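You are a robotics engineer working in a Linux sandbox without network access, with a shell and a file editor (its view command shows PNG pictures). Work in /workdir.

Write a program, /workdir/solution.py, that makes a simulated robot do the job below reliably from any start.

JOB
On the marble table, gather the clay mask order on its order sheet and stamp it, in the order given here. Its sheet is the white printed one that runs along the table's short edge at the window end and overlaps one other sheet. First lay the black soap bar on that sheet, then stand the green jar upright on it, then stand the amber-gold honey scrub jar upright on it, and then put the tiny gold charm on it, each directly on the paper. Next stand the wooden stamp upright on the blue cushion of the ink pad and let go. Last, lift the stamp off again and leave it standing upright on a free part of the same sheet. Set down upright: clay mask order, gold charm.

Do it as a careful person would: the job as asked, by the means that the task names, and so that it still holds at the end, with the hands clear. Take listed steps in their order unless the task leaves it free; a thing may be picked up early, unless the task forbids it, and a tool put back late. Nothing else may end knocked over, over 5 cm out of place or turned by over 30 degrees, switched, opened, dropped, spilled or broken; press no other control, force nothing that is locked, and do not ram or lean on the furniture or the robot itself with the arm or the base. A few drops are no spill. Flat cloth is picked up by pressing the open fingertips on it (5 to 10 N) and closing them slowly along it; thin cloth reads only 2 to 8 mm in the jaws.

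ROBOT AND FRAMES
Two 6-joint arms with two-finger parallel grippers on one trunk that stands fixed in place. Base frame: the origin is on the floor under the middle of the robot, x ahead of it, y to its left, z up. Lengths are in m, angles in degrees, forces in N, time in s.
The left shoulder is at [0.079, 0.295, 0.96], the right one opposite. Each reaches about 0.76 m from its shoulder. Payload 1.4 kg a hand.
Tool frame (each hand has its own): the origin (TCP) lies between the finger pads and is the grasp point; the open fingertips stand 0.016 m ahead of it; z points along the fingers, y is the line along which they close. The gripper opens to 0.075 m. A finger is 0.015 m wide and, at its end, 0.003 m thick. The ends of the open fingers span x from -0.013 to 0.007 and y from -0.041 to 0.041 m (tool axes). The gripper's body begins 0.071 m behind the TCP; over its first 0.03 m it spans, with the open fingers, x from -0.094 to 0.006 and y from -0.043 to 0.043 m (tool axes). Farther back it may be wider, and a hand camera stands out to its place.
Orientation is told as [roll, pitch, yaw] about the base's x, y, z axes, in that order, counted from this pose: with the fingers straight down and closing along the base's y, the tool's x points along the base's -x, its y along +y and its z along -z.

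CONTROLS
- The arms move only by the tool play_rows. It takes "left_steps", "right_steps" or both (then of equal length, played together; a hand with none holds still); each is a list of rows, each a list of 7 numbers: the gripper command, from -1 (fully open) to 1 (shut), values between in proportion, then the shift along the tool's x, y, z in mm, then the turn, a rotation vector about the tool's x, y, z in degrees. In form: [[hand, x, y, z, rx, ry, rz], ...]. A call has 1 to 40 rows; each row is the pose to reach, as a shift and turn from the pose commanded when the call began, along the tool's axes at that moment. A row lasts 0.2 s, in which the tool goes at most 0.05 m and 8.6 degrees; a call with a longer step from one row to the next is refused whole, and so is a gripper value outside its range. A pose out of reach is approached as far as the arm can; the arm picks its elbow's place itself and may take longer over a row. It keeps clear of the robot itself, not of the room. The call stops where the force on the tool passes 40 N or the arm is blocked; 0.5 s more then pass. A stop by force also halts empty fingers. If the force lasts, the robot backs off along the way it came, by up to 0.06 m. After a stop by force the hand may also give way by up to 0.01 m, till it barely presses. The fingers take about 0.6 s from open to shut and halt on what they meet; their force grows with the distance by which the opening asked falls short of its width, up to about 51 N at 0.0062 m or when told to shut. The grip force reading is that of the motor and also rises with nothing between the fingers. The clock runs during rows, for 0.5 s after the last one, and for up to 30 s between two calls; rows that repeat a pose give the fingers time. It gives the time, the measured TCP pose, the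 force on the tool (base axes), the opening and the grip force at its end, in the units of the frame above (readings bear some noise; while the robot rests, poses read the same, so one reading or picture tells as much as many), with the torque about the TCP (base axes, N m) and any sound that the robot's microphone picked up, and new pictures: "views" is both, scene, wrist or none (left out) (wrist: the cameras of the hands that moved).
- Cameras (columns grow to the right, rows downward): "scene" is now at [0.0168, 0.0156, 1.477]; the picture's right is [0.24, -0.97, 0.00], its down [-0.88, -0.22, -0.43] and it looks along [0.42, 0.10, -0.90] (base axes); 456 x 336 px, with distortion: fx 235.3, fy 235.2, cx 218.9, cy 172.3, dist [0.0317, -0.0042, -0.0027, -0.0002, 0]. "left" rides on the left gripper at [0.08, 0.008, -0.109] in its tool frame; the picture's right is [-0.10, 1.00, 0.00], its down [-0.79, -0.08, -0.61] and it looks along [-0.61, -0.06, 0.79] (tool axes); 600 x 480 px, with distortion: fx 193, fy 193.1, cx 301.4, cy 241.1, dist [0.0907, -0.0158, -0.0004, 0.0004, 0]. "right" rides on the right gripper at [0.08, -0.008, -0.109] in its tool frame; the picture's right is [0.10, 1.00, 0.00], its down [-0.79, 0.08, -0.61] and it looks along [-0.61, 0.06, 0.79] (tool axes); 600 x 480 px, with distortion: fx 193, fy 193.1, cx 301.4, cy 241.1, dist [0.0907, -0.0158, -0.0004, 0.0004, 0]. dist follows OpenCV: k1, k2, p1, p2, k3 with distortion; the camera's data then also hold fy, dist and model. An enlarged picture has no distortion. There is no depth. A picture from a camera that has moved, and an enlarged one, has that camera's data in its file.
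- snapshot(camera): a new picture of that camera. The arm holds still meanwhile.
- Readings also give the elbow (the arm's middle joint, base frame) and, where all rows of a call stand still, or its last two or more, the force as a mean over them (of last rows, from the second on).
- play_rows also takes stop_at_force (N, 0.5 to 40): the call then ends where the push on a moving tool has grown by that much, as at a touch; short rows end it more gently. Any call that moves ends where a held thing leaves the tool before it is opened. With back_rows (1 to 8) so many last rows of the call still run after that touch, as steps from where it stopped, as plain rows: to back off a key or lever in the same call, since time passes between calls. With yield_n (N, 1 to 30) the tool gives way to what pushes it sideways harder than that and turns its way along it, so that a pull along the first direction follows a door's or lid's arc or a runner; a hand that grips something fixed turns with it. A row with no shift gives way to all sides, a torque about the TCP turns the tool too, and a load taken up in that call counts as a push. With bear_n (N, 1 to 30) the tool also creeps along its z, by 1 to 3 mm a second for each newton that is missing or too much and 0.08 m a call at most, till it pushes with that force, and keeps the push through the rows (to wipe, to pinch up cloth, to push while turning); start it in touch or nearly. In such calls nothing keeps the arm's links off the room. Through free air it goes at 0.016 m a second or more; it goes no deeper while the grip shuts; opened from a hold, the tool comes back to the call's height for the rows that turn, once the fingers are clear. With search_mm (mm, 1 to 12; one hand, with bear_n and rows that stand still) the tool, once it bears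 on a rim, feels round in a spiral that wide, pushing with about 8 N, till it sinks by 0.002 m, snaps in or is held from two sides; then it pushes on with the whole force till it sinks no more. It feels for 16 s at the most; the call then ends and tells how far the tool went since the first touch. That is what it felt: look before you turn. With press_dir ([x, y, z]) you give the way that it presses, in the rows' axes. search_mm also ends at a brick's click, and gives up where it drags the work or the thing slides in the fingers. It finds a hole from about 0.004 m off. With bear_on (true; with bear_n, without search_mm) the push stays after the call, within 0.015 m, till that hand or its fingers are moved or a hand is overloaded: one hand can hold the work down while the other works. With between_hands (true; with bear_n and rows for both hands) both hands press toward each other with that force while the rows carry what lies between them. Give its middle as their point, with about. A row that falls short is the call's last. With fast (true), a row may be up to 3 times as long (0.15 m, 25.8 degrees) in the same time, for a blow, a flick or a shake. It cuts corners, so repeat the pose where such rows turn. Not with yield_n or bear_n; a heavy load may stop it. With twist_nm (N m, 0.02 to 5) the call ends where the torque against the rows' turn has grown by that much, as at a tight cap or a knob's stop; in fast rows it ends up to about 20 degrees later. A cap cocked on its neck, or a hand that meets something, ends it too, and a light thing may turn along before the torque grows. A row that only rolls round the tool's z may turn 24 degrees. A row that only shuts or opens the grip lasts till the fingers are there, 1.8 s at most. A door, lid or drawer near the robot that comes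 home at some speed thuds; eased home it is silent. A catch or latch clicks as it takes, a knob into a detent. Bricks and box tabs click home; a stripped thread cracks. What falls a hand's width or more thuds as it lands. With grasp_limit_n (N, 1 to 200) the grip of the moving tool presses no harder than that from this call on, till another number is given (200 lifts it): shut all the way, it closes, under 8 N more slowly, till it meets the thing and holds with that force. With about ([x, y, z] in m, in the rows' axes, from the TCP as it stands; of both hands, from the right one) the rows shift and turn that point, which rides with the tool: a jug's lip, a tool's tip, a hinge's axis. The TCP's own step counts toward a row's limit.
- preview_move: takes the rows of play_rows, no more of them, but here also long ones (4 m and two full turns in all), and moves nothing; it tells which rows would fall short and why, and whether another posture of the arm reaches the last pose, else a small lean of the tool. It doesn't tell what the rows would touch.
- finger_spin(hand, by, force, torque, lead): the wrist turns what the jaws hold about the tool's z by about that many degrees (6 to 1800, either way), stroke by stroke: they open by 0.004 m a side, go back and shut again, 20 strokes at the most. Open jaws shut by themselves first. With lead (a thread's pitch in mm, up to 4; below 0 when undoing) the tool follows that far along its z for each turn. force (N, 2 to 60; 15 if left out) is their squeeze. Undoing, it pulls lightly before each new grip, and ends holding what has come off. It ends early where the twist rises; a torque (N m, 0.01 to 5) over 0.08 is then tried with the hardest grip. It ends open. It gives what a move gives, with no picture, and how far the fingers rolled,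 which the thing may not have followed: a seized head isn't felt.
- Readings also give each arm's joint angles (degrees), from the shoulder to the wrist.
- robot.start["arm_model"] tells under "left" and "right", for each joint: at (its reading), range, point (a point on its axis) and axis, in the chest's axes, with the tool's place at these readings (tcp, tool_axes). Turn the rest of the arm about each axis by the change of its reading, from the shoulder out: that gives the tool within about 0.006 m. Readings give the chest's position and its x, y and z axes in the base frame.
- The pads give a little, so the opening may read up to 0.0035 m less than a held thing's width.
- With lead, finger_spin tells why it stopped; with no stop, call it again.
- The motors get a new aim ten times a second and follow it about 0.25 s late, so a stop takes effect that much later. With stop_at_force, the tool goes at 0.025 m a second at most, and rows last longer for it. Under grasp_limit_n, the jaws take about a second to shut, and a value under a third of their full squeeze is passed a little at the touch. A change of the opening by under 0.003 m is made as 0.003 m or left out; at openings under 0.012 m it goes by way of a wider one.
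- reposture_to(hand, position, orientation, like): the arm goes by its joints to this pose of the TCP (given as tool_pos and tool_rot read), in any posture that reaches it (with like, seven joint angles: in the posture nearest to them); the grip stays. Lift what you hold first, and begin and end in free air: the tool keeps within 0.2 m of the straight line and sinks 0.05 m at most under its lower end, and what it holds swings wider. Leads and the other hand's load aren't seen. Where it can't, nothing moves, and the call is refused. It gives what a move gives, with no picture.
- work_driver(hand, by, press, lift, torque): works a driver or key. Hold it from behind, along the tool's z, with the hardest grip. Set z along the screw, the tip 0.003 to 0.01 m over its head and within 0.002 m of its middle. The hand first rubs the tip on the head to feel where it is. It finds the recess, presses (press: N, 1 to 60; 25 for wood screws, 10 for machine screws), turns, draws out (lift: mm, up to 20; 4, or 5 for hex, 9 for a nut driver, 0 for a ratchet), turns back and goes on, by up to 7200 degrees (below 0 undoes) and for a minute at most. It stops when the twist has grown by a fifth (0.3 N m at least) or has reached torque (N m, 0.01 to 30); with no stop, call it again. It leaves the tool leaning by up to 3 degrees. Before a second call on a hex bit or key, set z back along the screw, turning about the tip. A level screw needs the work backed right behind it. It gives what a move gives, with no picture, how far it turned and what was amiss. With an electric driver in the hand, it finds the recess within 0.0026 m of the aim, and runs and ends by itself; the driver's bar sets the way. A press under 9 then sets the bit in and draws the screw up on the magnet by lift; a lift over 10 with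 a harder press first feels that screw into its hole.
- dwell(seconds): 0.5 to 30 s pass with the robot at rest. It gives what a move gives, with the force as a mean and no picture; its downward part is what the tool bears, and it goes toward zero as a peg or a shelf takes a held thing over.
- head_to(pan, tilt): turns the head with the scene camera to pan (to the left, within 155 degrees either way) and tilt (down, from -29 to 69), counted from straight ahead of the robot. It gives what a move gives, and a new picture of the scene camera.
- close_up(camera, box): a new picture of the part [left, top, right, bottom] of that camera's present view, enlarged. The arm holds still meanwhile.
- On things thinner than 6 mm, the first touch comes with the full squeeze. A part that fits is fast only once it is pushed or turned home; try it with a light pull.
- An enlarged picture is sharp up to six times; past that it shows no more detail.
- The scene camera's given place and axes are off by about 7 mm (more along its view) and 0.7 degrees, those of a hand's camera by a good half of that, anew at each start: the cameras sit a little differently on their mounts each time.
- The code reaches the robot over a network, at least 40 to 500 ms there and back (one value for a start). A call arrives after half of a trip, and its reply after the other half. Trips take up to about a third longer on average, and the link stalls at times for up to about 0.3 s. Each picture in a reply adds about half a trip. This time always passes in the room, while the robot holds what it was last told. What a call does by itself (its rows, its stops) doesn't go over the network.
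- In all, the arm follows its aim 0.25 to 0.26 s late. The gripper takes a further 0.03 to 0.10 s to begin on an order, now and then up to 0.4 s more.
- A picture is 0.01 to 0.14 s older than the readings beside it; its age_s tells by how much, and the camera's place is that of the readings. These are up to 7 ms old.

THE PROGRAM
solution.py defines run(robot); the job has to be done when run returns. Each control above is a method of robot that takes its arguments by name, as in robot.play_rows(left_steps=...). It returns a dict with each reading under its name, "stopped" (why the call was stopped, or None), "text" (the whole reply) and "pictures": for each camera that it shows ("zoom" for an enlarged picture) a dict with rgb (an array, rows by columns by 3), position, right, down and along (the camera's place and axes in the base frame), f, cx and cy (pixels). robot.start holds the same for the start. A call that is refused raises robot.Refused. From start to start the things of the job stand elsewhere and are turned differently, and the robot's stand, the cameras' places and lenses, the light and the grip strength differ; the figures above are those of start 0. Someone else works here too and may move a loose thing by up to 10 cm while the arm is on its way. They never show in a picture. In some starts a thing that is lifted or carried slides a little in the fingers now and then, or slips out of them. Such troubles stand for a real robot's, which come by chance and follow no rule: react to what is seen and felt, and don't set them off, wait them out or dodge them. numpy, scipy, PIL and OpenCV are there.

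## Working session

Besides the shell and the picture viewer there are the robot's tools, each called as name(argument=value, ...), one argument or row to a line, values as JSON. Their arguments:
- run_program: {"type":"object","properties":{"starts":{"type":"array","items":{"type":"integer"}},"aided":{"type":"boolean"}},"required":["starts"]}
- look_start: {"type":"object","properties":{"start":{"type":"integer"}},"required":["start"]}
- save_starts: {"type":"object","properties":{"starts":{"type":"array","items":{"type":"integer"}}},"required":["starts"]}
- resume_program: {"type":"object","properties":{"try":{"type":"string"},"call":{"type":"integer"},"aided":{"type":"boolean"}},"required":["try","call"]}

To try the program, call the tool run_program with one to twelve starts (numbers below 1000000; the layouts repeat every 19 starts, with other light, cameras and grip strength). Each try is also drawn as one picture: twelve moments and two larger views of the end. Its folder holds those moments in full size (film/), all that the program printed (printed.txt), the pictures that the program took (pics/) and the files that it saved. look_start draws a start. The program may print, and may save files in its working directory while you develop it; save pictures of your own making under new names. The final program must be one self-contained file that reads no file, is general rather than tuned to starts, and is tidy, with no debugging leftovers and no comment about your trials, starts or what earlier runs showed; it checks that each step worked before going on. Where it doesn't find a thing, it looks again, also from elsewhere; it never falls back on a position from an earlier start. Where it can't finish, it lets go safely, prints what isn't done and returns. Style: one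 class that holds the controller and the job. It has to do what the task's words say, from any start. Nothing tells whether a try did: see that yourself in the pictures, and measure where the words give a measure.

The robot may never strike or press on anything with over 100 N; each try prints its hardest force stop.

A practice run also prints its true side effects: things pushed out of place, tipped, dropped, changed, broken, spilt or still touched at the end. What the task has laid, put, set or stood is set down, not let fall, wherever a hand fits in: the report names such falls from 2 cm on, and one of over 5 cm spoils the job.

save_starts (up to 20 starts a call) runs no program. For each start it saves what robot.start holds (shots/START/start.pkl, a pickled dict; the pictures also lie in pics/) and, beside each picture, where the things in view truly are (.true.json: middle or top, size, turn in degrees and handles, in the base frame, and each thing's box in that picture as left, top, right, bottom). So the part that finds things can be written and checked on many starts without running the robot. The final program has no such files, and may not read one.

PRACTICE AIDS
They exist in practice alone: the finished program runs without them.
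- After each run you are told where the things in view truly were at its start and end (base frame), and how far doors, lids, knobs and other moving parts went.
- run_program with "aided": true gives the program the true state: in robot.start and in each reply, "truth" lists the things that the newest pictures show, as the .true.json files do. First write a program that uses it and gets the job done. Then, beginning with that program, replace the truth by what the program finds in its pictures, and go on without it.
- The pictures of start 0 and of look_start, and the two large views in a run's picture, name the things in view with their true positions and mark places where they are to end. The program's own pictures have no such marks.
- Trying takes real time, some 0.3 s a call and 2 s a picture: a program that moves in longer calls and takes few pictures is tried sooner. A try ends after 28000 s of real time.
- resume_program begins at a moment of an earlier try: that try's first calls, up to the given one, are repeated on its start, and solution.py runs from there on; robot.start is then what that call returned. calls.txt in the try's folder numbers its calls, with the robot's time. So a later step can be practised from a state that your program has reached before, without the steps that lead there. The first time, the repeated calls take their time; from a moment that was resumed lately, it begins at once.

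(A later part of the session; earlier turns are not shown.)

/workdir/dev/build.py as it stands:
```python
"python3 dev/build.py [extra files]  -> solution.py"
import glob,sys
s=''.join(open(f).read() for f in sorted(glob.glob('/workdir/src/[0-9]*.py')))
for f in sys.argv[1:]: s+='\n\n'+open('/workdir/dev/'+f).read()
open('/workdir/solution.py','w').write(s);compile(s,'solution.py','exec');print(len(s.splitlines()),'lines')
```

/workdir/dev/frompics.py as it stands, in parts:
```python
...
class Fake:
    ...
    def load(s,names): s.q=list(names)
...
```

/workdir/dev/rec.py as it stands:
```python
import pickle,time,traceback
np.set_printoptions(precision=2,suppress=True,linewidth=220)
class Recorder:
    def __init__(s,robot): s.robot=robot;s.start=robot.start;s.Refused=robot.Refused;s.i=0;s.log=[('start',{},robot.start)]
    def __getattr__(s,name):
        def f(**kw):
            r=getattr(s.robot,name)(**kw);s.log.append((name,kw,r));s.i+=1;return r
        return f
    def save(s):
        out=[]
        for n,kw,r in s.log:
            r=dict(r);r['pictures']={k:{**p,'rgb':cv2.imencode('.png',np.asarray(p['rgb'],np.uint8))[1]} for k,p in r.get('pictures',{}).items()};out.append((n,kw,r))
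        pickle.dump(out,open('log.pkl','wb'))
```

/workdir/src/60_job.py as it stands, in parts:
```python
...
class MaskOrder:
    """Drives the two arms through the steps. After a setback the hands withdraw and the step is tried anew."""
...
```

```bash
cd /workdir && cat src/45_hand.py; echo; grep -n "short by\|out of reach" -r runs/08[4-8]*/printed.txt | cut -c1-400 | head -20
```

```text
# ---------------------------------------------------------------- the arms and hands

SHOULDERS = {"left": np.array([0.06, 0.3, 0.96]), "right": np.array([0.06, -0.3, 0.96])}
# For heading, shoulder, elbow and the three wrist joints: the axis, and the link that follows.
LINKS = ((2, (0.02, 0.0, 0.0)), (1, (0.0, 0.0, 0.264)), (1, (-0.06, 0.0, 0.245)),
         (1, (0.0, 0.0, 0.074)), (0, (0.0, 0.0, 0.0)), (2, (0.044, 0.0, 0.1663)))
STRAIGHT_ELBOW = np.arctan2(0.06, 0.245)
JOINT_RANGES = np.radians([[-140, -85, 34, -86, -86, -116], [140, 115, 170, 86, 86, 116]])
# How far friction leaves each joint behind its command: at half a metre of reach, and per metre more.
FRICTION = np.radians([[0.09, 0.75, 0.5, 0.33, 0.35, 0.28], [0.0, 1.8, 1.0, 0.0, 0.0, 0.0]])
# What the readings miss: six joint offsets, a shift of the whole arm, a turn and a shift of the hand.
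ERROR_SPREAD = np.array([0.015, 0.025, 0.025, 0.07, 0.03, 0.04] + [0.008] * 3 + [0.008] * 3 + [0.003] * 3)
ERROR_DRIFT = np.array([0.002, 0.003, 0.003, 0.005, 0.004, 0.004] + [0.001] * 3 + [0.002] * 3 + [0.0005] * 3)
FULL_OPENING = 0.075
FINGERTIP = np.array([0.0065, 0.0017, 0.0141])  # the tip of its silhouette in the tool frame, with y counted from the pad
# Sections of a finger: z, x of its back edge, thickness.
FINGER = ((0.016, -0.007, 0.003), (0.006, -0.014, 0.005), (-0.005, -0.023, 0.008), (-0.017, -0.033, 0.014),
          (-0.03, -0.046, 0.021), (-0.046, -0.094, 0.027), (-0.062, -0.094, 0.03))


def leaning(heading, tilt, cant=0.0):
    """The tool's orientation with the fingers tilted forward along a heading, and canted sideways."""
    return turn_about(2, heading) @ turn_about(0, cant) @ turn_about(1, -tilt) @ FINGERS_DOWN


def tool_pose(side, joints, errors=np.zeros(15)):
    pos, rot = SHOULDERS[side] + errors[6:9], np.eye(3)
    for k, (axis, link) in enumerate(LINKS):
        rot = rot @ turn_about(axis, joints[..., k] + errors[k])
        pos = pos + rot @ link
    return Record(pos=pos + rot @ errors[12:], rot=rot @ turn(errors[9:12]))


def joints_for(side, pos, rot, errors=np.zeros(15)):
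    """Joint readings that bring the tool to poses, or toward them with the elbow just past its range."""
    rot = rot @ turn(-errors[9:12])
    wrist = pos - rot @ (errors[12:] + LINKS[5][1]) - SHOULDERS[side] - errors[6:9]
    heading = np.arctan2(wrist[..., 1], wrist[..., 0])
    local = turn_about(2, -heading) @ rot
    pitch = np.arctan2(local[..., 0, 2], local[..., 2, 2]) % (2 * np.pi)
    out = np.hypot(wrist[..., 0], wrist[..., 1]) - LINKS[0][1][0] - LINKS[3][1][2] * np.sin(pitch)
    up = wrist[..., 2] - LINKS[3][1][2] * np.cos(pitch)
    upper, lower = np.linalg.norm([LINKS[1][1], LINKS[2][1]], axis=1)
    bend = np.arccos(np.clip((out ** 2 + up ** 2 - upper ** 2 - lower ** 2) / (2 * upper * lower), -1, 1))
    bend = np.maximum(bend, JOINT_RANGES[0, 2] - 0.02 - STRAIGHT_ELBOW + errors[2])
    shoulder = np.arctan2(out, up) - np.arctan2(lower * np.sin(bend), upper + lower * np.cos(bend))
    elbow = bend + STRAIGHT_ELBOW
    return np.stack([heading, shoulder, elbow, pitch - shoulder - elbow, -np.arcsin(np.clip(local[..., 1, 2], -1, 1)),
                     np.arctan2(local[..., 1, 0], local[..., 1, 1])], -1) - errors[:6]


def joint_margin(joints):
    return np.minimum(joints - JOINT_RANGES[0], JOINT_RANGES[1] - joints).min(-1)


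def twist_between(start, end):
    return np.concatenate([turn_between(start.rot, end.rot), end.pos - start.pos])


def error_rates(side, joints, errors):
    """How the tool turns and shifts with each of the errors; the first six are also the joints' rates."""
    pose = tool_pose(side, joints, errors)
    return np.transpose([twist_between(pose, tool_pose(side, joints, errors + 1e-5 * step)) / 1e-5
                         for step in np.eye(len(errors))])


def finger_points(opening, side):
    return np.array([(x, side * (opening / 2 + y), z) for z, back, thickness in FINGER for y in (0.0, thickness)
                     for x in np.linspace(back, 0.0065, 2 + int(-back / 0.025))])


def hand_balls(opening):
    """The hand as balls in the tool frame: x, y, z and radius."""
    palm = grid(np.linspace(-0.094, 0.006, 5), np.linspace(-0.043, 0.043, 5), [-0.071])
    points = np.vstack([finger_points(opening, -1), finger_points(opening, 1), palm])
    camera = [(0.085, y, -0.117, 0.018) for y in (-0.008, 0.008)] + [(x, 0.0, -0.109, 0.008) for x in (0.02, 0.04, 0.06)]
    motors = [(-0.044, 0.0, -0.105, 0.035), (-0.044, 0.0, -0.165, 0.06), (0.03, 0.0, -0.17, 0.03)]
    return np.vstack([np.column_stack([points, np.zeros(len(points))]), camera, motors])


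def mask_hand(view, tool, opening):
    """Mark the pixels of a hand camera's view that show the hand itself."""
    for side in (-1, 1):
        finger = finger_points(opening, side)
        for part in (finger[finger[:, 2] > -0.02], finger[finger[:, 2] < -0.01]):
            paint_hull(view.blind, project(view, to_world(tool, part)), 1)
    paint_hull(view.blind, project(view, to_world(tool, grid((-0.094, 0.008), (-0.05, 0.05), (-0.06, -0.112)))), 1)
    view.blind = cv2.dilate(view.blind, np.ones((7, 7)))


def fingertip_shift(views, mount):
    """Where the TCP is seen in the tool frame, or None: the open fingers are what stays dark in all views."""
    lightness = np.max([view.rgb.mean(-1) for view in views], axis=0)
    camera, zoom, seen = Record(**{**vars(views[0]), **vars(mount)}), 4, []
    tips = np.array([FINGERTIP * [1, side, 1] + [0, side * FULL_OPENING / 2, 0] for side in (-1, 1)])
    for expected in project(camera, tips):
        window = np.dstack(np.meshgrid(*[np.arange(-30, 30, 1 / zoom)] * 2)) + expected
        patch = sample(lightness, window, cv2.INTER_CUBIC)
        dark, light = np.percentile(patch, [2, 60])
        _, labels, stats, _ = cv2.connectedComponentsWithStats((patch < (dark + light) / 2).astype(np.uint8))
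        finger = np.bincount(labels[-1], minlength=2)[1:].argmax() + 1
        if light < 1.6 * dark or finger >= len(stats) or stats[finger, cv2.CC_STAT_TOP] == 0:
            return None
        row, below = stats[finger, cv2.CC_STAT_TOP], np.array([1, 4, 8, 12])
        sections = labels[np.minimum(row + zoom * below, len(labels) - 1)] == finger
        if (np.abs(sections.sum(1) / zoom / (3.3 + below) - 1) > 0.3).any():  # not the taper of a finger
            return None
        seen.append([window[row, sections[0], 0].mean(), window[row, 0, 1] - 0.3])
    shift = np.zeros(3)
    for _ in range(4):
        misfit = (seen - project(camera, tips + shift)).ravel()
        rates = [(project(camera, tips + shift + 1e-5 * axis) - project(camera, tips + shift)).ravel() / 1e-5
                 for axis in np.eye(3)]
        shift += np.linalg.lstsq(np.transpose(rates), misfit, rcond=None)[0]
    return shift if np.abs(misfit).max() < 2.0 and np.linalg.norm(shift) < 0.04 else None

runs/086_start223/printed.txt:1:! the left arm didn't get there: out of reach
runs/086_start223/printed.txt:2:Setback: the left arm didn't get there: out of reach.
runs/086_start223/printed.txt:3:Setback: the left arm didn't get there: out of reach.
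runs/086_start227/printed.txt:1:! the right arm didn't get there: out of reach
runs/086_start227/printed.txt:2:Setback: the right arm didn't get there: out of reach.
runs/086_start227/printed.txt:3:Setback: the right arm didn't get there: out of reach.
runs/086_start227/printed.txt:4:! the right arm didn't get there: out of reach
runs/086_start227/printed.txt:5:Setback: the right arm didn't get there: out of reach.
runs/086_start227/printed.txt:6:Setback: the right arm didn't get there: out of reach.
```

```bash
cd /workdir && ls runs/086_start223 runs/086_start227; python3 - <<'E'
import pickle,glob,numpy as np,os
np.set_printoptions(precision=2,suppress=True,linewidth=200)
n=0
for f in sorted(glob.glob('runs/*/log.pkl')):
    if f<'runs/060': continue
    try: L=pickle.load(open(f,'rb'))
    except Exception as e: continue
    for i,(name,kw,r) in enumerate(L):
        t=r.get('text','')
        if 'short by' in t:
            side='left' if 'left_steps' in kw else 'right'
            k=t.index('short by')
            print(f,i,side,len(kw[side+'_steps']),t[max(0,k-120):k+260].replace('\n',' '))
            print('    joints',r[side+'_joint angles'],'pos',r[side+'_tool_pos'],'rot',r[side+'_tool_rot'])
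            n+=1
    if n>25: break
E
```

```text
runs/086_start223:
calls.txt
film
film.png
pics
printed.txt
rel.pkl
rows.pkl
solution.py

runs/086_start227:
calls.txt
film
film.png
pics
printed.txt
rel.pkl
rows.pkl
solution.py
```

```bash
cd /workdir && cat > dev/x_stop.py <<'E'
_call=MaskOrder.call
def call(self,control,**a):
    r=_call(self,control,**a)
    if control=='play_rows' and (r['stopped'] or 'short by' in r['text']):
        side='left' if 'left_steps' in a else 'right'
        print('CALL',self.robot.i,len(a[side+'_steps']),'rows; last',np.round(a[side+'_steps'][-1],1));print(r['text'][:900])
    return r
MaskOrder.call=call
E
python3 dev/build.py rec.py dbg.py x_stop.py
```

```text
1526 lines
```

run_program(
  starts=[252],
  aided=true,
)

```text
start 252: the program ran to its end; ended at 372 s after 202 calls; force stops 0; side effects: soap bar tipped; picture: runs/090_start252/film.png
truly, at the start (base frame, m): soap bar middle [0.66, -0.247, 0.772], turned -30.0 degrees; clay mask order sheet middle [0.563, 0.021, 0.76], its own corners [[0.536, 0.201, 0.76], [0.385, 0.055, 0.76], [0.591, -0.159, 0.76], [0.742, -0.013, 0.76]], 100% lying open; clay mask jar middle [0.46, -0.092, 0.784], turned -135.0 degrees; scrub jar middle [0.396, -0.028, 0.786], turned -135.0 degrees; small gold charm middle [0.539, -0.173, 0.769], turned 177.0 degrees; rubber stamp middle [0.469, 0.21, 0.798], turned -58.0 degrees; ink pad top [0.286, 0.047, 0.774], turned -45.0 degrees; ink pad middle [0.312, 0.073, 0.768], turned -45.0 degrees; jar lid middle [0.396, -0.028, 0.809], turned -135.0 degrees; jar lid middle [0.456, 0.336, 0.807], turned -120.0 degrees; jar lid middle [0.46, -0.092, 0.805], turned -135.0 degrees; cream jar middle [0.456, 0.336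, 0.785], turned -120.0 degrees
truly, at the end (base frame, m): soap bar middle [0.589, -0.072, 0.772], turned -35.0 degrees; clay mask order sheet middle [0.562, 0.019, 0.76], its own corners [[0.535, 0.199, 0.76], [0.384, 0.053, 0.76], [0.59, -0.161, 0.76], [0.741, -0.015, 0.76]], 100% lying open; clay mask jar middle [0.521, -0.006, 0.785], turned -129.0 degrees; scrub jar middle [0.538, 0.129, 0.787], turned -117.0 degrees; small gold charm middle [0.433, 0.046, 0.77], turned -164.0 degrees; rubber stamp middle [0.488, 0.063, 0.799], turned -60.0 degrees; ink pad top [0.286, 0.047, 0.774], turned -45.0 degrees; jar lid middle [0.456, 0.336, 0.807], turned -120.0 degrees; cream jar middle [0.456, 0.336, 0.785], turned -120.0 degrees
```

```bash
cd /workdir && cat runs/090_start252/printed.txt | cut -c1-600; head -60 runs/090_start252/notes.txt | cut -c1-220
```

```text
[9] MAP ink p(294,47 0.79 0.8) green(466,-94 0.93 0.9) amber(403,-29 0.93 0.8) cream(466,334 0.94 0.9) soap(664,-251 0.81 0.9) stamp(477,208 0.93 1.0) charm(544,-175 0.91 1.0) sheet 1.0
[15]   mount [ 2.99  0.59 -0.27] after 3
[22]   mount [-1.48 -2.09 -1.16] after 3
[28] MAP ink p(294,47 1.04 0.8) green(466,-94 1.24 0.9) amber(403,-29 1.21 0.8) cream(466,334 1.28 0.9) soap(664,-251 1.10 0.9) stamp(477,208 1.25 0.9) charm(544,-175 1.29 1.0) sheet 1.0
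[28] PLAN soap right cost 2.1 tilt 40 to [592.71 -75.93]
[30]  look 0.9 [0.6 0.5 0.2] [-2.   1.  -2.2] table 0.9/142 soap 0.9/128 [-0.3  0.3]
[32]  look 0.81 [ 0.1 -0.2  0. ] [1.1 0.5 1.8] table 0.8/121 soap 0.8/107 [-0.2 -0.1]
[36]  look 0.79 [-0.1  0.1  0. ] [-0.4 -0.1 -0.6] table 0.7/114 order 0.0/3 soap 0.9/95 [-0.2 -0.4]
[36]   at soap [0.6 0.6 2.3] F [0.6, -0.2, 2.1] w 0.075 0.1
[37]   grip soap [-0.5  0.3 -0.1] F [4.3, 1.3, 2.4] w 0.055 21.3
[40]  look 0.65 [-0.4 -0.1 -0.1] [ 1.6  0.2 -0.4] table 0.5/120 order 1.0/47 other 0.6/109 green 0.6/61 charm 1.0/19 
[44]   touch 0.007 [1.7 0.5 1.1] F [10.3, 7.3, 1.8] w 0.055 21.5
[44]   down soap [1.7 0.5 1.1] F [10.3, 7.3, 1.8] w 0.055 21.5
[47]   settle  [598.4 -76.2  -0.1] F [-0.3, -0.7, 2.6] w 0.0553 5.0
[52]   open  [0. 0. 0.] F [5.2, 4.4, -1.1] w 0.075 0.1
[59] MAP ink p(294,47 1.04 0.8) green(466,-94 1.24 0.9) amber(403,-29 1.21 0.8) cream(466,334 1.27 0.9) soap(594,-75 1.17 1.0) stamp(477,208 1.25 0.9) charm(544,-175 1.32 1.0) sheet 1.0
[59] PLAN green jar left cost 0.4 tilt 26 to [525.78  -8.26]
[61]  look 0.85 [ 0.4  0.1 -0. ] [-1.1  4.8 -0.8] table 1.0/106 order 0.9/58 other 0.5/108 green 0.9/129 amber 1.0/73 soap 1.0/82 charm 1.0/6 [ 0.2 -0.7]
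[63]  look 0.8 [-0.  -0.1 -0. ] [0.5 0.2 0. ] table 0.9/87 order 0.9/54 other 0.4/111 green 0.8/125 amber 1.0/105 soap 0.9/77 charm 1.0/6 [-0.4  0.2]
[67]  look 0.82 [ 0.1  0.1 -0.1] [ 0.4  0.3 -2.1] table 0.9/47 order 0.9/45 other 0.5/86 green 0.8/105 amber 1.0/132 soap 0.9/52 [-0.7  0.2]
[67]   at green jar [-1.1  2.  -6.3] F [1.2, -1.8, -0.7] w 0.075 0.1
[69]  look 0.83 [-0.1  0.1 -0. ] [-1.1 -0.7  0.1] table 0.9/96 order 0.9/56 other 0.5/110 green 0.8/132 amber 1.0/83 soap 1.0/90 charm 1.0/8 [ 0.9 -0.2]
[73]  look 0.82 [-0.1 -0.1 -0.2] [-0.1 -1.5  0.7] table 0.9/57 order 0.9/45 other 0.5/88 green 0.8/113 amber 1.0/119 soap 0.9/61 [-0.2  0.6]
[73]   at green jar [ 0.1 -1.8  2.1] F [-1.3, 1.2, 1.5] w 0.075 0.0
[74]   grip green jar [-0.1 -1.7 -0.2] F [-4.9, 4.7, 0.9] w 0.0522 21.0
[78]  look 0.63 [-0.3 -0.   0. ] [-0.1 -0.5  1.2] table 0.5/89 order 1.0/66 other 0.4/134 place 0.9/42 amber 0.7/120 charm 0.0/1 
[82]   down green jar [ 0.6 -0.6  0. ] F [-0.5, 1.7, 0.3] w 0.0522 21.2
[86]   open  [0. 0. 0.] F [0.3, 1.6, -1.9] w 0.075 0.1
[93] MAP ink p(294,47 1.05 0.8) green(528,-9 1.21 0.8) amber(403,-29 1.20 0.8) cream(466,334 1.27 0.9) soap(594,-75 1.15 1.0) stamp(477,208 1.27 0.9) charm(544,-175 1.29 1.0) sheet 1.0
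[93] PLAN amber jar left cost 1.0 tilt 12 to [546.49 126.98]
[95]  look 0.84 [ 0.2 -0.3  0.4] [1.3 1.5 0.2] table 0.9/97 order 1.0/172 other 0.5/74 place 1.0/73 ink p 0.7/117 green 0.6/57 amber 0.9/123 soap 1.0/25 stamp 0.7/10 charm 1.0/3 [-0.4 -0.4]
[97]  look 0.81 [ 0.1 -0.1  0.2] [0.5 0.9 0.2] table 0.8/89 order 1.0/144 other 0.5/73 place 0.9/58 ink p 0.7/179 green 0.3/17 amber 0.9/139 soap 0.8/24 charm 1.0/5 [ 0.1 -0.2]
[102]  look 0.73 [-0.   0.1 -0.2] [-0.8 -0.7 -0.5] table 0.5/79 order 0.9/106 other 0.4/73 place 0.9/36 ink p 0.7/169 amber 0.8/138 soap 0.7/7 charm 0.0/3 [ 0.1 -0.2]
[102]   at amber jar [-2.   0.3 -1.3] F [1.4, -1.3, 0.9] w 0.075 0.0
[103]   grip amber jar [-2.6 -0.2 -2.3] F [-0.1, -0.6, 1.3] w 0.052 21.1
[107]  look 0.86 [-0.4 -0.1 -0.4] [ 1.1 -4.6  1.5] table 0.8/95 order 1.0/164 other 0.1/31 place 1.0/100 green 0.9/129 soap 0.9/34 stamp 0.8/65 charm 1.0/13 
[111]   down amber jar [ 0.2 -0.3  3.3] F [-3.8, 1.1, -0.1] w 0.052 20.9
[115]   open  [0. 0. 0.] F [-3.8, 1.6, -0.6] w 0.075 0.0
[122] MAP ink p(294,47 1.03 0.8) green(528,-9 1.20 0.8) amber(546,127 1.07 0.8) cream(466,334 1.28 0.9) soap(594,-75 1.14 1.0) stamp(477,208 1.26 0.9) charm(544,-175 1.31 1.0) sheet 1.0
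[122] PLAN charm right cost 0.8 tilt 16 to [442.41  45.01]
[124]  look 0.9 [ 0.2 -0.2 -0.1] [ 0.9 -2.3  0.4] table 1.0/222 order 1.0/150 other 0.4/29 place 1.0/92 green 0.7/98 amber 0.9/83 cream 1.0/2 soap 1.0/48 stamp 0.9/61 charm 1.0/10 [-0.3  0.1]
[126]  look 0.89 [-0.1 -0.1  0. ] [ 0.4 -0.4  0.5] table 1.0/203 order 1.0/115 other 0.6/14 place 0.9/63 green 0.8/113 amber 0.8/84 soap 0.9/31 stamp 0.8/18 charm 1.0/14 [-0.2  0.3]
[130]  look 0.87 [ 0.1  0.1 -0. ] [-0.1  0.1 -0.4] table 0.9/189 order 1.0/103 other 0.6/14 place 0.9/41 green 0.8/128 amber 0.8/91 soap 0.9/23 stamp 0.6/7 charm 1.0/10 [-0.  0.]
[131]   at charm [1.2 1.1 0.1] F [3.5, 0.3, 0.2] w 0.0195 0.1
[132]   grip charm [ 0.4  1.5 -0.1] F [-0.7, -0.4, 0.0] w 0.006 7.5
[135]  look 0.83 [-0.4 -0.  -0. ] [-0.2 -1.9 -2.5] table 0.9/99 order 1.0/136 other 0.6/80 place 0.6/7 ink p 0.7/242 green 0.9/118 cream 0.6/60 soap 1.0/101 stamp 0.9/54 
[139]   down charm [-1.3 -1.  -0.2] F [-0.4, -0.9, 1.6] w 0.006 8.0
[143]   open  [0. 0. 0.] F [0.0, 0.3, -0.8] w 0.032 0.0
[150] MAP ink p(294,47 1.04 0.8) green(528,-9 1.20 0.8) amber(546,127 1.06 0.7) cream(466,334 1.27 0.9) soap(594,-75 1.14 1.0) stamp(477,208 1.26 0.9) charm(440,45 0.98 1.0) sheet 1.0
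[150] PLAN stamp left cost 1.9 tilt 2 to [294.14  46.79]
[152]  look 0.81 [-0.1 -0.2  0.3] [2.8 2.4 2. ] table 0.9/67 order 1.0/77 other 0.3/3 place 0.9/136 ink p 0.7/278 amber 0.6/76 cream 0.9/118 stamp 0.8/65 charm 1.0/7 [0.6 0.2]
[154]  look 0.8 [-0.1  0.1  0. ] [-0.2  0.4 -0. ] table 0.7/67 order 1.0/68 other 0.0/3 place 1.0/128 ink p 0.7/267 amber 0.6/78 cream 0.9/128 stamp 0.8/67 charm 1.0/5 [0.2 0.2]
[158]  look 0.84 [-0.  -0.  -0.1] [ 0.3 -0.1  0.3] table 0.8/68 order 0.9/70 other 0.0/2 place 0.9/101 ink p 0.8/178 amber 0.5/53 cream 0.9/117 stamp 0.9/89 charm 1.0/11 [0.4 0.1]
[158]   at stamp [-0.1 -0.1  2.2] F [-3.4, 0.8, 2.4] w 0.055 0.1
[159]   grip stamp [-0.1  0.2  0.5] F [2.2, 0.0, 3.0] w 0.0278 21.4
[162]  look 0.85 [0.5 0.1 0.2] [-0.7  1.5 -1.4] table 0.6/42 order 0.9/52 other 0.9/8 place 1.0/83 ink p 0.9/237 amber 0.8/50 [0.2 0.7]
[165]   down stamp [-1.3  0.9  1. ] F [-2.3, 2.2, 1.4] w 0.0275 20.7
[169]   open  [0. 0. 0.] F [-2.8, 2.7, -0.3] w 0.0545 0.1
[176] MAP ink p(294,47 0.85 0.8) green(528,-9 1.21 0.8) amber(546,127 1.08 0.8) cream(466,334 1.26 0.9) soap(594,-75 1.15 1.0) stamp(296,51 1.01 0.9) charm(440,45 0.99 1.0) sheet 1.0
[176] PLAN stamp left cost 0.8 tilt 13 to [493.8   60.54]
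```

View /workdir/runs/090_start252/film.png

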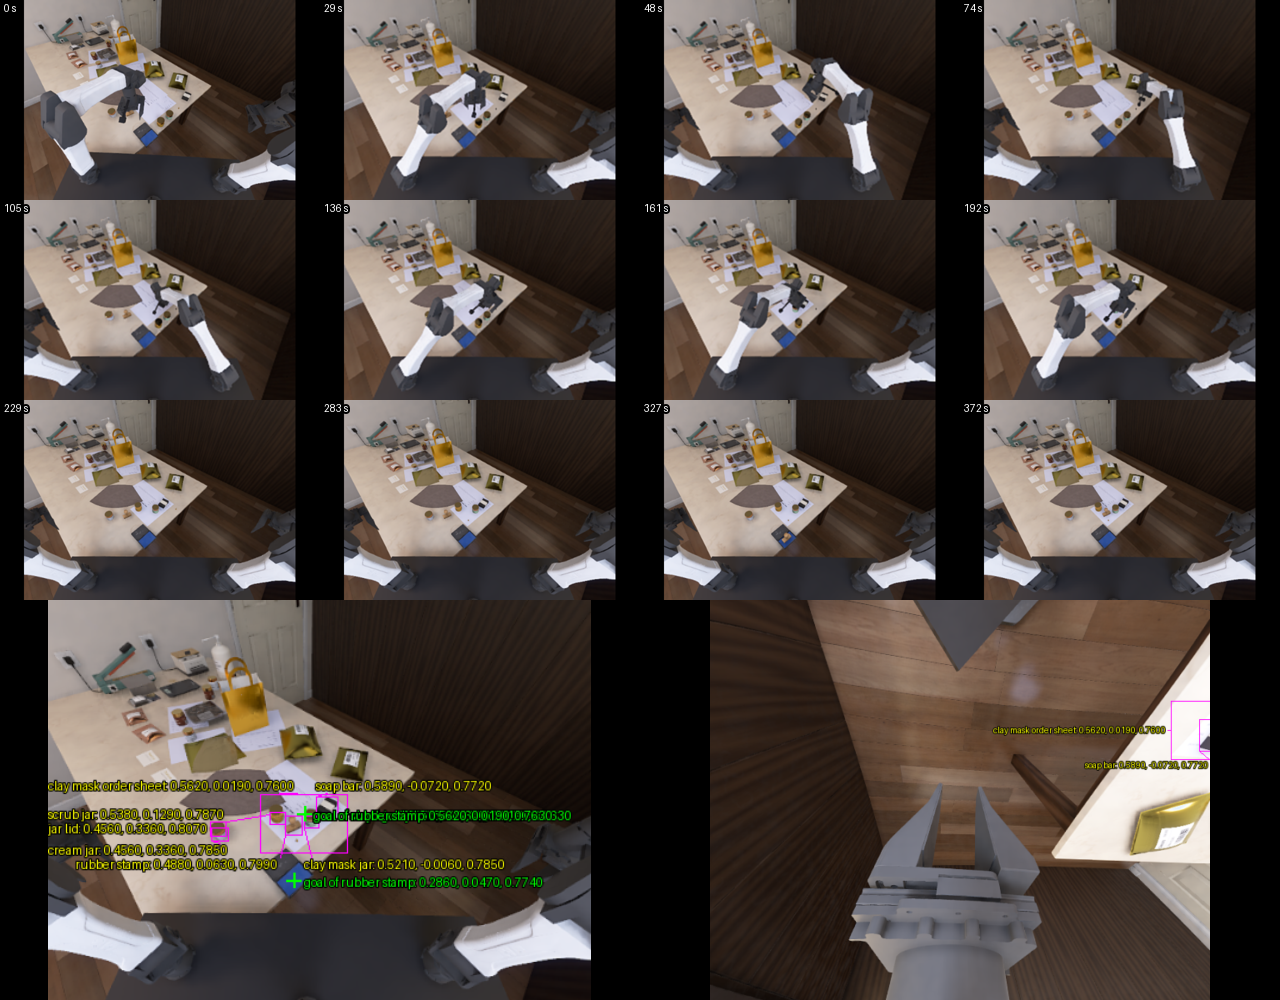

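```bash
cd /workdir && python3 - <<'E'
import pickle,numpy as np,cv2
L=pickle.load(open('runs/090_start252/log.pkl','rb'))
for i,(n,kw,r) in enumerate(L):
    t=[t for t in r.get('truth',[]) if t['name']=='soap bar']
    if t and (28<=i<=62 or i>195): print(i,n,r.get('clock'),np.round(np.array(t[0]['centre'])*1000,1),t[0].get('tilt'),t[0].get('turn',t[0].get('yaw')),r.get('right_opening'),r.get('right_force'),r.get('sound'), 'thud' in r.get('text',''))
print(t or '')
ims=[]
for i in (27,26,58,57,201,200):
    p=L[i][2]['pictures'].get('zoom')
    if p: ims.append(cv2.resize(cv2.imdecode(p['rgb'],1)[...,::-1],(600,440)))
cv2.imwrite('/tmp/a.png',np.vstack([np.hstack(ims[0::2]),np.hstack(ims[1::2])]))
E
```

```text
28 close_up None [ 660. -247.  772.] 0 -30.0 None None None False
29 play_rows 69.2 [ 660. -247.  772.] 0 -30.0 0.075 [10.1, 1.7, 1.4] None False
30 snapshot None [ 660. -247.  772.] 0 -30.0 None None None False
31 play_rows 72.3 [ 660. -247.  772.] 0 -30.0 0.075 [-0.2, -0.7, 1.7] None False
32 snapshot None [ 660. -247.  772.] 0 -30.0 None None None False
33 play_rows 74.2 [ 660. -247.  772.] 0 -30.0 0.075 [-1.3, 0.4, 1.7] None False
34 play_rows 75.4 [ 660. -247.  772.] 0 -30.0 0.075 [-2.1, -0.2, 0.0] None False
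35 play_rows 76.6 [ 660. -247.  772.] 0 -30.0 0.075 [0.6, -0.2, 2.1] None False
36 snapshot None [ 660. -247.  772.] 0 -30.0 None None None False
37 play_rows 79.1 [ 661. -247.  772.] 0 -30.0 0.055 [4.3, 1.3, 2.4] None False
38 play_rows 80.5 [ 658. -247.  788.] 1 -30.0 0.055 [4.2, 0.1, -4.1] None False
39 play_rows 84.0 [589. -73. 790.] 1 -35.0 0.055 [-6.1, -5.2, -1.0] None False
40 snapshot None [589. -73. 790.] 1 -35.0 None None None False
41 play_rows 85.7 [586. -74. 782.] 1 -35.0 0.055 [-0.8, 0.0, -2.0] None False
42 play_rows 86.9 [586. -74. 778.] 0 -35.0 0.055 [2.9, 1.5, -1.0] None False
43 play_rows 88.5 [588. -73. 775.] 0 -35.0 0.055 [2.4, 1.6, 0.9] None False
44 play_rows 90.4 [590. -74. 773.] 1 -35.0 0.055 [10.3, 7.3, 1.8] None False
45 play_rows 92.2 [591. -74. 773.] 1 -35.0 0.0553 [-7.7, -5.7, 2.4] None False
46 play_rows 94.1 [592. -73. 773.] 1 -35.0 0.0553 [-0.4, -1.2, 2.6] None False
47 dwell 104.7 [592. -73. 773.] 1 -35.0 0.0553 [-0.3, -0.7, 2.6] None False
48 play_rows 106.2 [589. -71. 772.] 180 -36.0 0.0602 [-0.4, -0.9, 0.7] None False
49 play_rows 107.3 [589. -72. 772.] 180 -35.0 0.0633 [6.8, 4.3, 0.3] None False
50 play_rows 108.8 [589. -73. 772.] 180 -35.0 0.0683 [4.1, 2.3, 1.0] None False
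51 play_rows 110.0 [589. -72. 772.] 180 -35.0 0.0683 [12.4, 8.8, -1.8] None False
52 play_rows 111.2 [589. -72. 772.] 180 -35.0 0.075 [5.2, 4.4, -1.1] None False
53 play_rows 114.0 [589. -72. 772.] 180 -35.0 0.075 [-2.9, -1.2, -2.1] None False
54 play_rows 120.7 [589. -72. 772.] 180 -35.0 0.075 [2.8, -3.0, 1.9] None False
55 snapshot None [589. -72. 772.] 180 -35.0 None None None False
56 close_up None [589. -72. 772.] 180 -35.0 None None None False
57 close_up None [589. -72. 772.] 180 -35.0 None None None False
58 close_up None [589. -72. 772.] 180 -35.0 None None None False
59 close_up None [589. -72. 772.] 180 -35.0 None None None False
60 play_rows 136.2 [589. -72. 772.] 180 -35.0 0.075 [2.2, -1.2, 1.2] None False
61 snapshot None [589. -72. 772.] 180 -35.0 None None None False
62 play_rows 138.8 [589. -72. 772.] 180 -35.0 0.075 [1.9, -2.4, 1.0] None False
196 play_rows 364.9 [589. -72. 772.] 180 -35.0 0.032 [1.6, -0.3, 0.2] None False
197 play_rows 370.9 [589. -72. 772.] 180 -35.0 0.032 [0.9, -1.0, -0.5] None False
198 snapshot None [589. -72. 772.] 180 -35.0 None None None False
199 close_up None [589. -72. 772.] 180 -35.0 None None None False
200 close_up None [589. -72. 772.] 180 -35.0 None None None False
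201 close_up None [589. -72. 772.] 180 -35.0 None None None False
202 close_up None [589. -72. 772.] 180 -35.0 None None None False
[{'name': 'soap bar', 'centre': [0.589, -0.072, 0.772], 'size': [0.08, 0.055, 0.024], 'yaw': -35.0, 'tilt': 180, 'foot_top_z': [0.76, 0.784]}]
```

View /tmp/a.png

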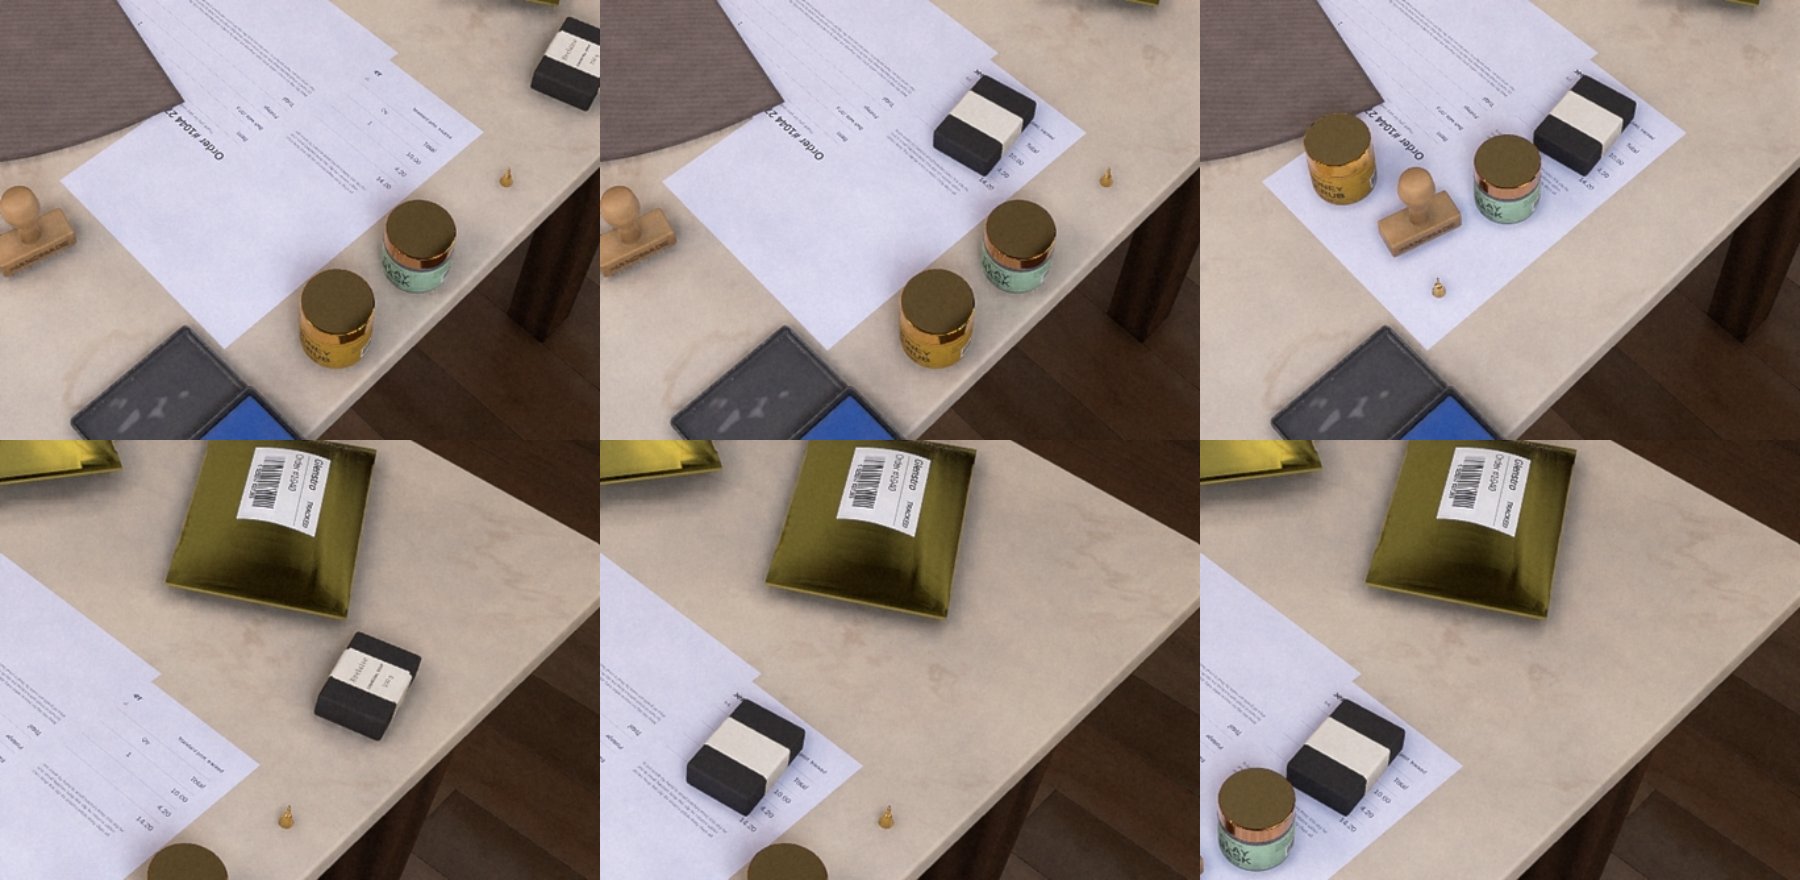

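```bash
cd /workdir && cat dev/x_soap3.py; echo ------; cat dev/soapstat.py; echo -----; ls runs/*/rel.pkl | sed 's/_start.*//' | uniq -c; ls runs/*/rows.pkl | sed 's/_start.*//' | uniq -c
```

```text
VARIANTS=['firm','loose']
N=40;SD=0.008
GRIPS['soap'].floor=0.008
class Debug(Debug):
    def true(s,n='soap bar'):
        t=[t for t in s.reading['truth'] if t['name']==n][0];return np.array(t['centre']),t.get('yaw'),t.get('tilt')
    def st(s):
        b=s.true();return f"{b[0][2]*1000-772:.0f}/{min(b[2],180-b[2])}"
    def soft(s,f,*a,**k):
        try: return f(*a,**k)
        except RuntimeError as e:
            s.a+='L' if 'left the tool' in str(e) else f'!{e}!'
    def ease(s,arm,left):
        q=s.read_joints(arm.side);gap=np.linalg.norm(tool_pose(arm.side,q).pos-tool_pose(arm.side,arm.target).pos)
        arm.target=q+(arm.target-q)*min(1,left/gap)
    def variant(s,v,arm,pos,rot):
        depth=s.touch_down(arm,pos,rot);s.a=s.st();arm.held=None;W=arm.side+'_opening';z0=s.tool(arm).pos[2]
        if v=='firm': s.ease(arm,0.005);s.soft(s.set_opening,arm,0.0)
        else: s.soft(s.set_opening,arm,0.0,grasp_limit_n=1)
        s.a+=' '+s.st();before=s.true()
        s.soft(s.set_opening,arm,0.075,grasp_limit_n=200);s.a+=f"d{(z0-s.tool(arm).pos[2])*1000:.0f}"
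        s.mid=s.true()
        t=s.tool(arm);arm.target=s.read_joints(arm.side);s.line_to(arm,t.pos+0.012*UP,t.rot)
        if np.linalg.norm(s.true()[0]-s.mid[0])>0.003: s.a+='late'
        return before
    def work(s):
        s.clear_hands();s.map_things(s.find_workplace())
        s.calibrate(s.arms[1]);s.arms=s.arms[1:];arm=s.arms[0];rng=np.random.default_rng(int(s.table.pos[0]*1e6));n=0;out={v:[] for v in VARIANTS};first=None;fails=0
        while n<N and fails<4:
          try:
            way=s.plan(STEPS[:1])
            if first is None: first=way
            else: way.pos,way.rot,way.place,way.yaw=way.grip_pos+(first.place-s.things['soap'].pos),way.grip_rot,first.place,yaw_of(s.things['soap'].rot)
            s.approach(arm,'soap',way,True);s.grasp(arm,'soap',way);s.carry(arm,way.pos,way.rot);s.look(arm);held=arm.held;off=(s.tool(arm).pos-s.true()[0])[:2]
            for k in range(6):
                v=VARIANTS[n%len(VARIANTS)];n+=1
                rot=turn(rng.normal(0,SD,3)*[1,1,0.5])@way.rot;pos=way.pos+np.append(rng.normal(0,0.002,2),0)
                before=s.variant(v,arm,pos,rot)
                after=s.true();d=np.linalg.norm((after[0]-before[0])[:2])*1000
                out[v].append(s.a+f">{d:.0f}"+(f"T{after[2]}" if abs(after[2]-before[2])>10 else ''))
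                s.things['soap']=thing_at('soap',way.place,way.yaw)
                if d>7 or 5<after[2]<175 or k==5: break
                p=np.append(after[0][:2]+off,way.pos[2]);s.descend(arm,p,way.rot,[0.006,0.001]);s.set_opening(arm,0.0,grasp_limit_n=25);s.things.pop('soap');arm.held=held
                s.line_to(arm,p+0.025*UP,way.rot)
            if 20<after[2]<160: break
          except Exception as e: print(repr(e)[:70]);fails+=2
          s.clear_hands();s.map_things(s.head_top_view(s.picture('scene')))
        for v in out: print(v,' | '.join(out[v]))
        s.done=list(STEPS)
def run(robot):
    J=Debug(Recorder(robot));J.run()
------
"for all aided logs: each soap release, what preceded, and the outcome"
import glob,pickle,sys,os
import numpy as np
for run in sorted(os.listdir('/workdir/runs')):
    f=f'/workdir/runs/{run}/log.pkl'
    if not os.path.exists(f) or run[:3]<sys.argv[1]: continue
    log=pickle.load(open(f,'rb'));S=None;R={};held=False;out=[]
    for i,(n,kw,r) in enumerate(log):
        old=S;oldR=dict(R);R.update(r)
        for t in r.get('truth',[]):
            if t['name']=='soap bar': S=t
        if n=='play_rows' and S and old:
            s='left' if 'left_steps' in kw else 'right';shut=kw[s+'_steps'][-1][0]>0.99
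            near=np.linalg.norm(np.array(old['centre'])-oldR[s+'_tool_pos'])<0.045
            if shut and near and R[s+'_opening']>0.045: held=True
            elif held and not shut:
                held=False
                d=np.linalg.norm(np.array(S['centre'])-old['centre'])*1000
                out.append(f"{i}:z{1000*old['centre'][2]:.0f}t{old['tilt']} g{oldR[s+'_grip_force']:.0f}"+(f" ->{d:.0f}mm t{S['tilt']} !!" if d>4 else ''))
    if out: print(run,' | '.join(out))
-----
     12 runs/086
     12 runs/087
      1 runs/062
      4 runs/075
      6 runs/076
      2 runs/077
     12 runs/078
     12 runs/086
     12 runs/087
```

```bash
cd /workdir && ls dev/*.py -t | head -12; cat dev/exp15.py; cat runs/087_start235/printed.txt | cut -c1-900; cat runs/086_start22*/printed.txt | cut -c1-500 | head -40
```

```text
dev/x_stop.py
dev/solution_v089.py
dev/t20.py
dev/frompics.py
dev/rel2.py
dev/exp15.py
dev/an14.py
dev/exp14.py
dev/solution_v079.py
dev/final.py
dev/sum10.py
dev/exp13.py
VARIANTS=list('C');N=14
class Exp(MaskOrder):
    T={}
    def call(s,c,**k):
        r=super().call(c,**k)
        for t in r.get('truth',[]): s.T[t['name']]=t
        return r
    def soap(s):
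        t=s.T['soap bar'];return np.array(t['centre']),min(t['tilt'],180-t['tilt']),t['tilt']
    def tips(s,arm):
        t=s.tool(arm);h=hand_balls(0.055);return 1000*height_of(placed(h[h[:,3]==0],t.pos,t.rot))
    def relieve(s,arm):
        arm.target=s.read_joints(arm.side);arm.sense=np.zeros(6);arm.bias=np.zeros(6);s.drive(arm,[arm.target]*3)
    def release(s,v,arm,pos,rot):
        W=arm.side+'_opening'
        sh=lambda:np.array(s.T['clay mask order sheet']['own_corners']);sh0=sh()
        s.touch_down(arm,pos,rot)
        aim=tool_pose(arm.side,arm.target,arm.errors);s.set_opening(arm,0.0,grasp_limit_n=1)
        s.press(arm,aim.pos,aim.rot,0.006);s.call('dwell',seconds=4.0)
        a0=s.soap();t0=s.tool(arm);sh1=sh()
        arm.target=joints_for(arm.side,t0.pos-0.002*UP,t0.rot,arm.errors);arm.sense=np.zeros(6);s.drive(arm,[arm.target]*3)
        t1=s.tool(arm);s.call('dwell',seconds=3.0);t2=s.tool(arm)
        a=s.soap();tip=s.tips(arm);w=s.reading[W];s.rel.append((sh(),dict(s.T['soap bar']),a0,t0.pos,t1.pos,t2.pos,sh1,sh0))
        s.set_opening(arm,w+0.005);b=s.soap();gap=s.reading[W]-w;t3=s.tool(arm)
        s.let_go(arm);c=s.soap()
        d1,d2=np.linalg.norm(b[0]-a[0])*1000,np.linalg.norm(c[0]-a[0])*1000
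        s.rows.append((v,a[0][2]*1000-772,a[1],tip,gap*1000,d1,b[1],d2,abs(c[2]-a[2]),np.degrees(np.arccos(-rot[2,2])),1000*np.linalg.norm(sh()-sh0,axis=1).max(),1000*(t3.pos[2]-t2.pos[2]),round(1000*(t2.pos[2]-t0.pos[2])),len(s.rows)))
        return d2<6 and c[1]<3
    def work(s):
        s.rows=[];s.rel=[];s.clear_hands();s.map_things(s.find_workplace())
        for arm in s.arms: s.calibrate(arm)
        rng=np.random.default_rng();n=0;fails=0;k0=rng.integers(2)
        while n<N and fails<3 and s.soap()[1]<30:
            try:
                s.survey();way=s.plan(STEPS[:1],USUAL_GRIPS) or s.plan(STEPS[:1],AWKWARD_GRIPS)
                if way is None: break
                arm=next(a for a in s.arms if a.side==way.side)
                s.approach(arm,'soap',way,True);s.grasp(arm,'soap',way);s.carry(arm,way.pos,way.rot);s.look(arm)
                held=arm.held;pos=to_world(s.sheets[0],to_local(s.sheets[0],way.place))-way.rot@held.pos;rot=way.rot;off=None
                for k in range(15):
                    v=VARIANTS[(n+k0)%len(VARIANTS)];n+=1
                    if off is None: off=(s.tool(arm).pos-s.soap()[0])[:2]
                    arm.held=None;arm.clear_opening=0.075
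                    if not s.release(v,arm,pos,turn(rng.normal(0,0.012,3))@rot) or n>=N: break
                    at=np.append(s.soap()[0][:2]+off,way.pos[2]+rng.uniform(-0.001,0.001))
                    s.home_in(arm,at+0.012*UP,rot,play=0.012);s.look(arm);s.descend(arm,at,rot,[0.002,0.002])
                    if s.set_opening(arm,0.0,grasp_limit_n=25)<0.05: s.let_go(arm);break
                    t=s.tool(arm);pos=np.append(pos[:2],t.pos[2]);s.line_to(arm,pos+0.02*UP,rot)
                s.things['soap']=carried(s.tool(arm),held);s.things['soap'].pos[2]=TABLE_Z;s.things['soap'].rot=turn_about(2,yaw_of(s.things['soap'].rot))
                if arm.opening==0: s.touch_down(arm,pos,rot)
            except SETBACKS as e: print('!',str(e)[-90:]);fails+=1
            arm.held=None;s.clear_hands()
def run(robot):
    J=Exp(robot)
    try: J.work()
    except Exception as e: print(repr(e)[:200])
    import pickle;pickle.dump(J.rows,open('rows.pkl','wb'));pickle.dump(J.rel,open('rel.pkl','wb'));print(len(J.rows))
14
! the soap is not where it was
! w 5 (right hand): the held thing left the tool; the commanded pose is now the measured one
7
4
! the left arm didn't get there: out of reach
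Setback: the left arm didn't get there: out of reach.
Setback: the left arm didn't get there: out of reach.
13
6
! the right arm didn't get there: out of reach
Setback: the right arm didn't get there: out of reach.
Setback: the right arm didn't get there: out of reach.
! the right arm didn't get there: out of reach
Setback: the right arm didn't get there: out of reach.
Setback: the right arm didn't get there: out of reach.
12
3
```

```bash
cd /workdir && python3 - <<'E'
import pickle,glob,numpy as np,collections
for b in ('062','075','076','077','078','086','087'):
    rows=[]
    for f in sorted(glob.glob(f'runs/{b}_*/rows.pkl')):
        rows+=[(f[9:17],)+tuple(r) for r in pickle.load(open(f,'rb'))]
    print('==',b,len(rows))
    if not rows: continue
    print(rows[0])
    c=collections.Counter();k=collections.Counter()
    for r in rows:
        key=(r[1],round(float(r[2])),r[3]);c[key]+=1
        bad=r[8]>6 or r[9]>10
        if bad: k[key]+=1;print('   ',r[0],r[1],[round(float(x),1) for x in r[2:]])
    print({a:f"{k[a]}/{c[a]}" for a in sorted(c)})
E
```

```text
== 062 67
('start220', 45, np.float64(-0.19490608805766088), np.float64(2.6146482221470757), 6.7, 6.8, np.float64(4.378492279406457), 0)Traceback (most recent call last):
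  File "<stdin>", line 12, in <module>
IndexError: tuple index out of range
```

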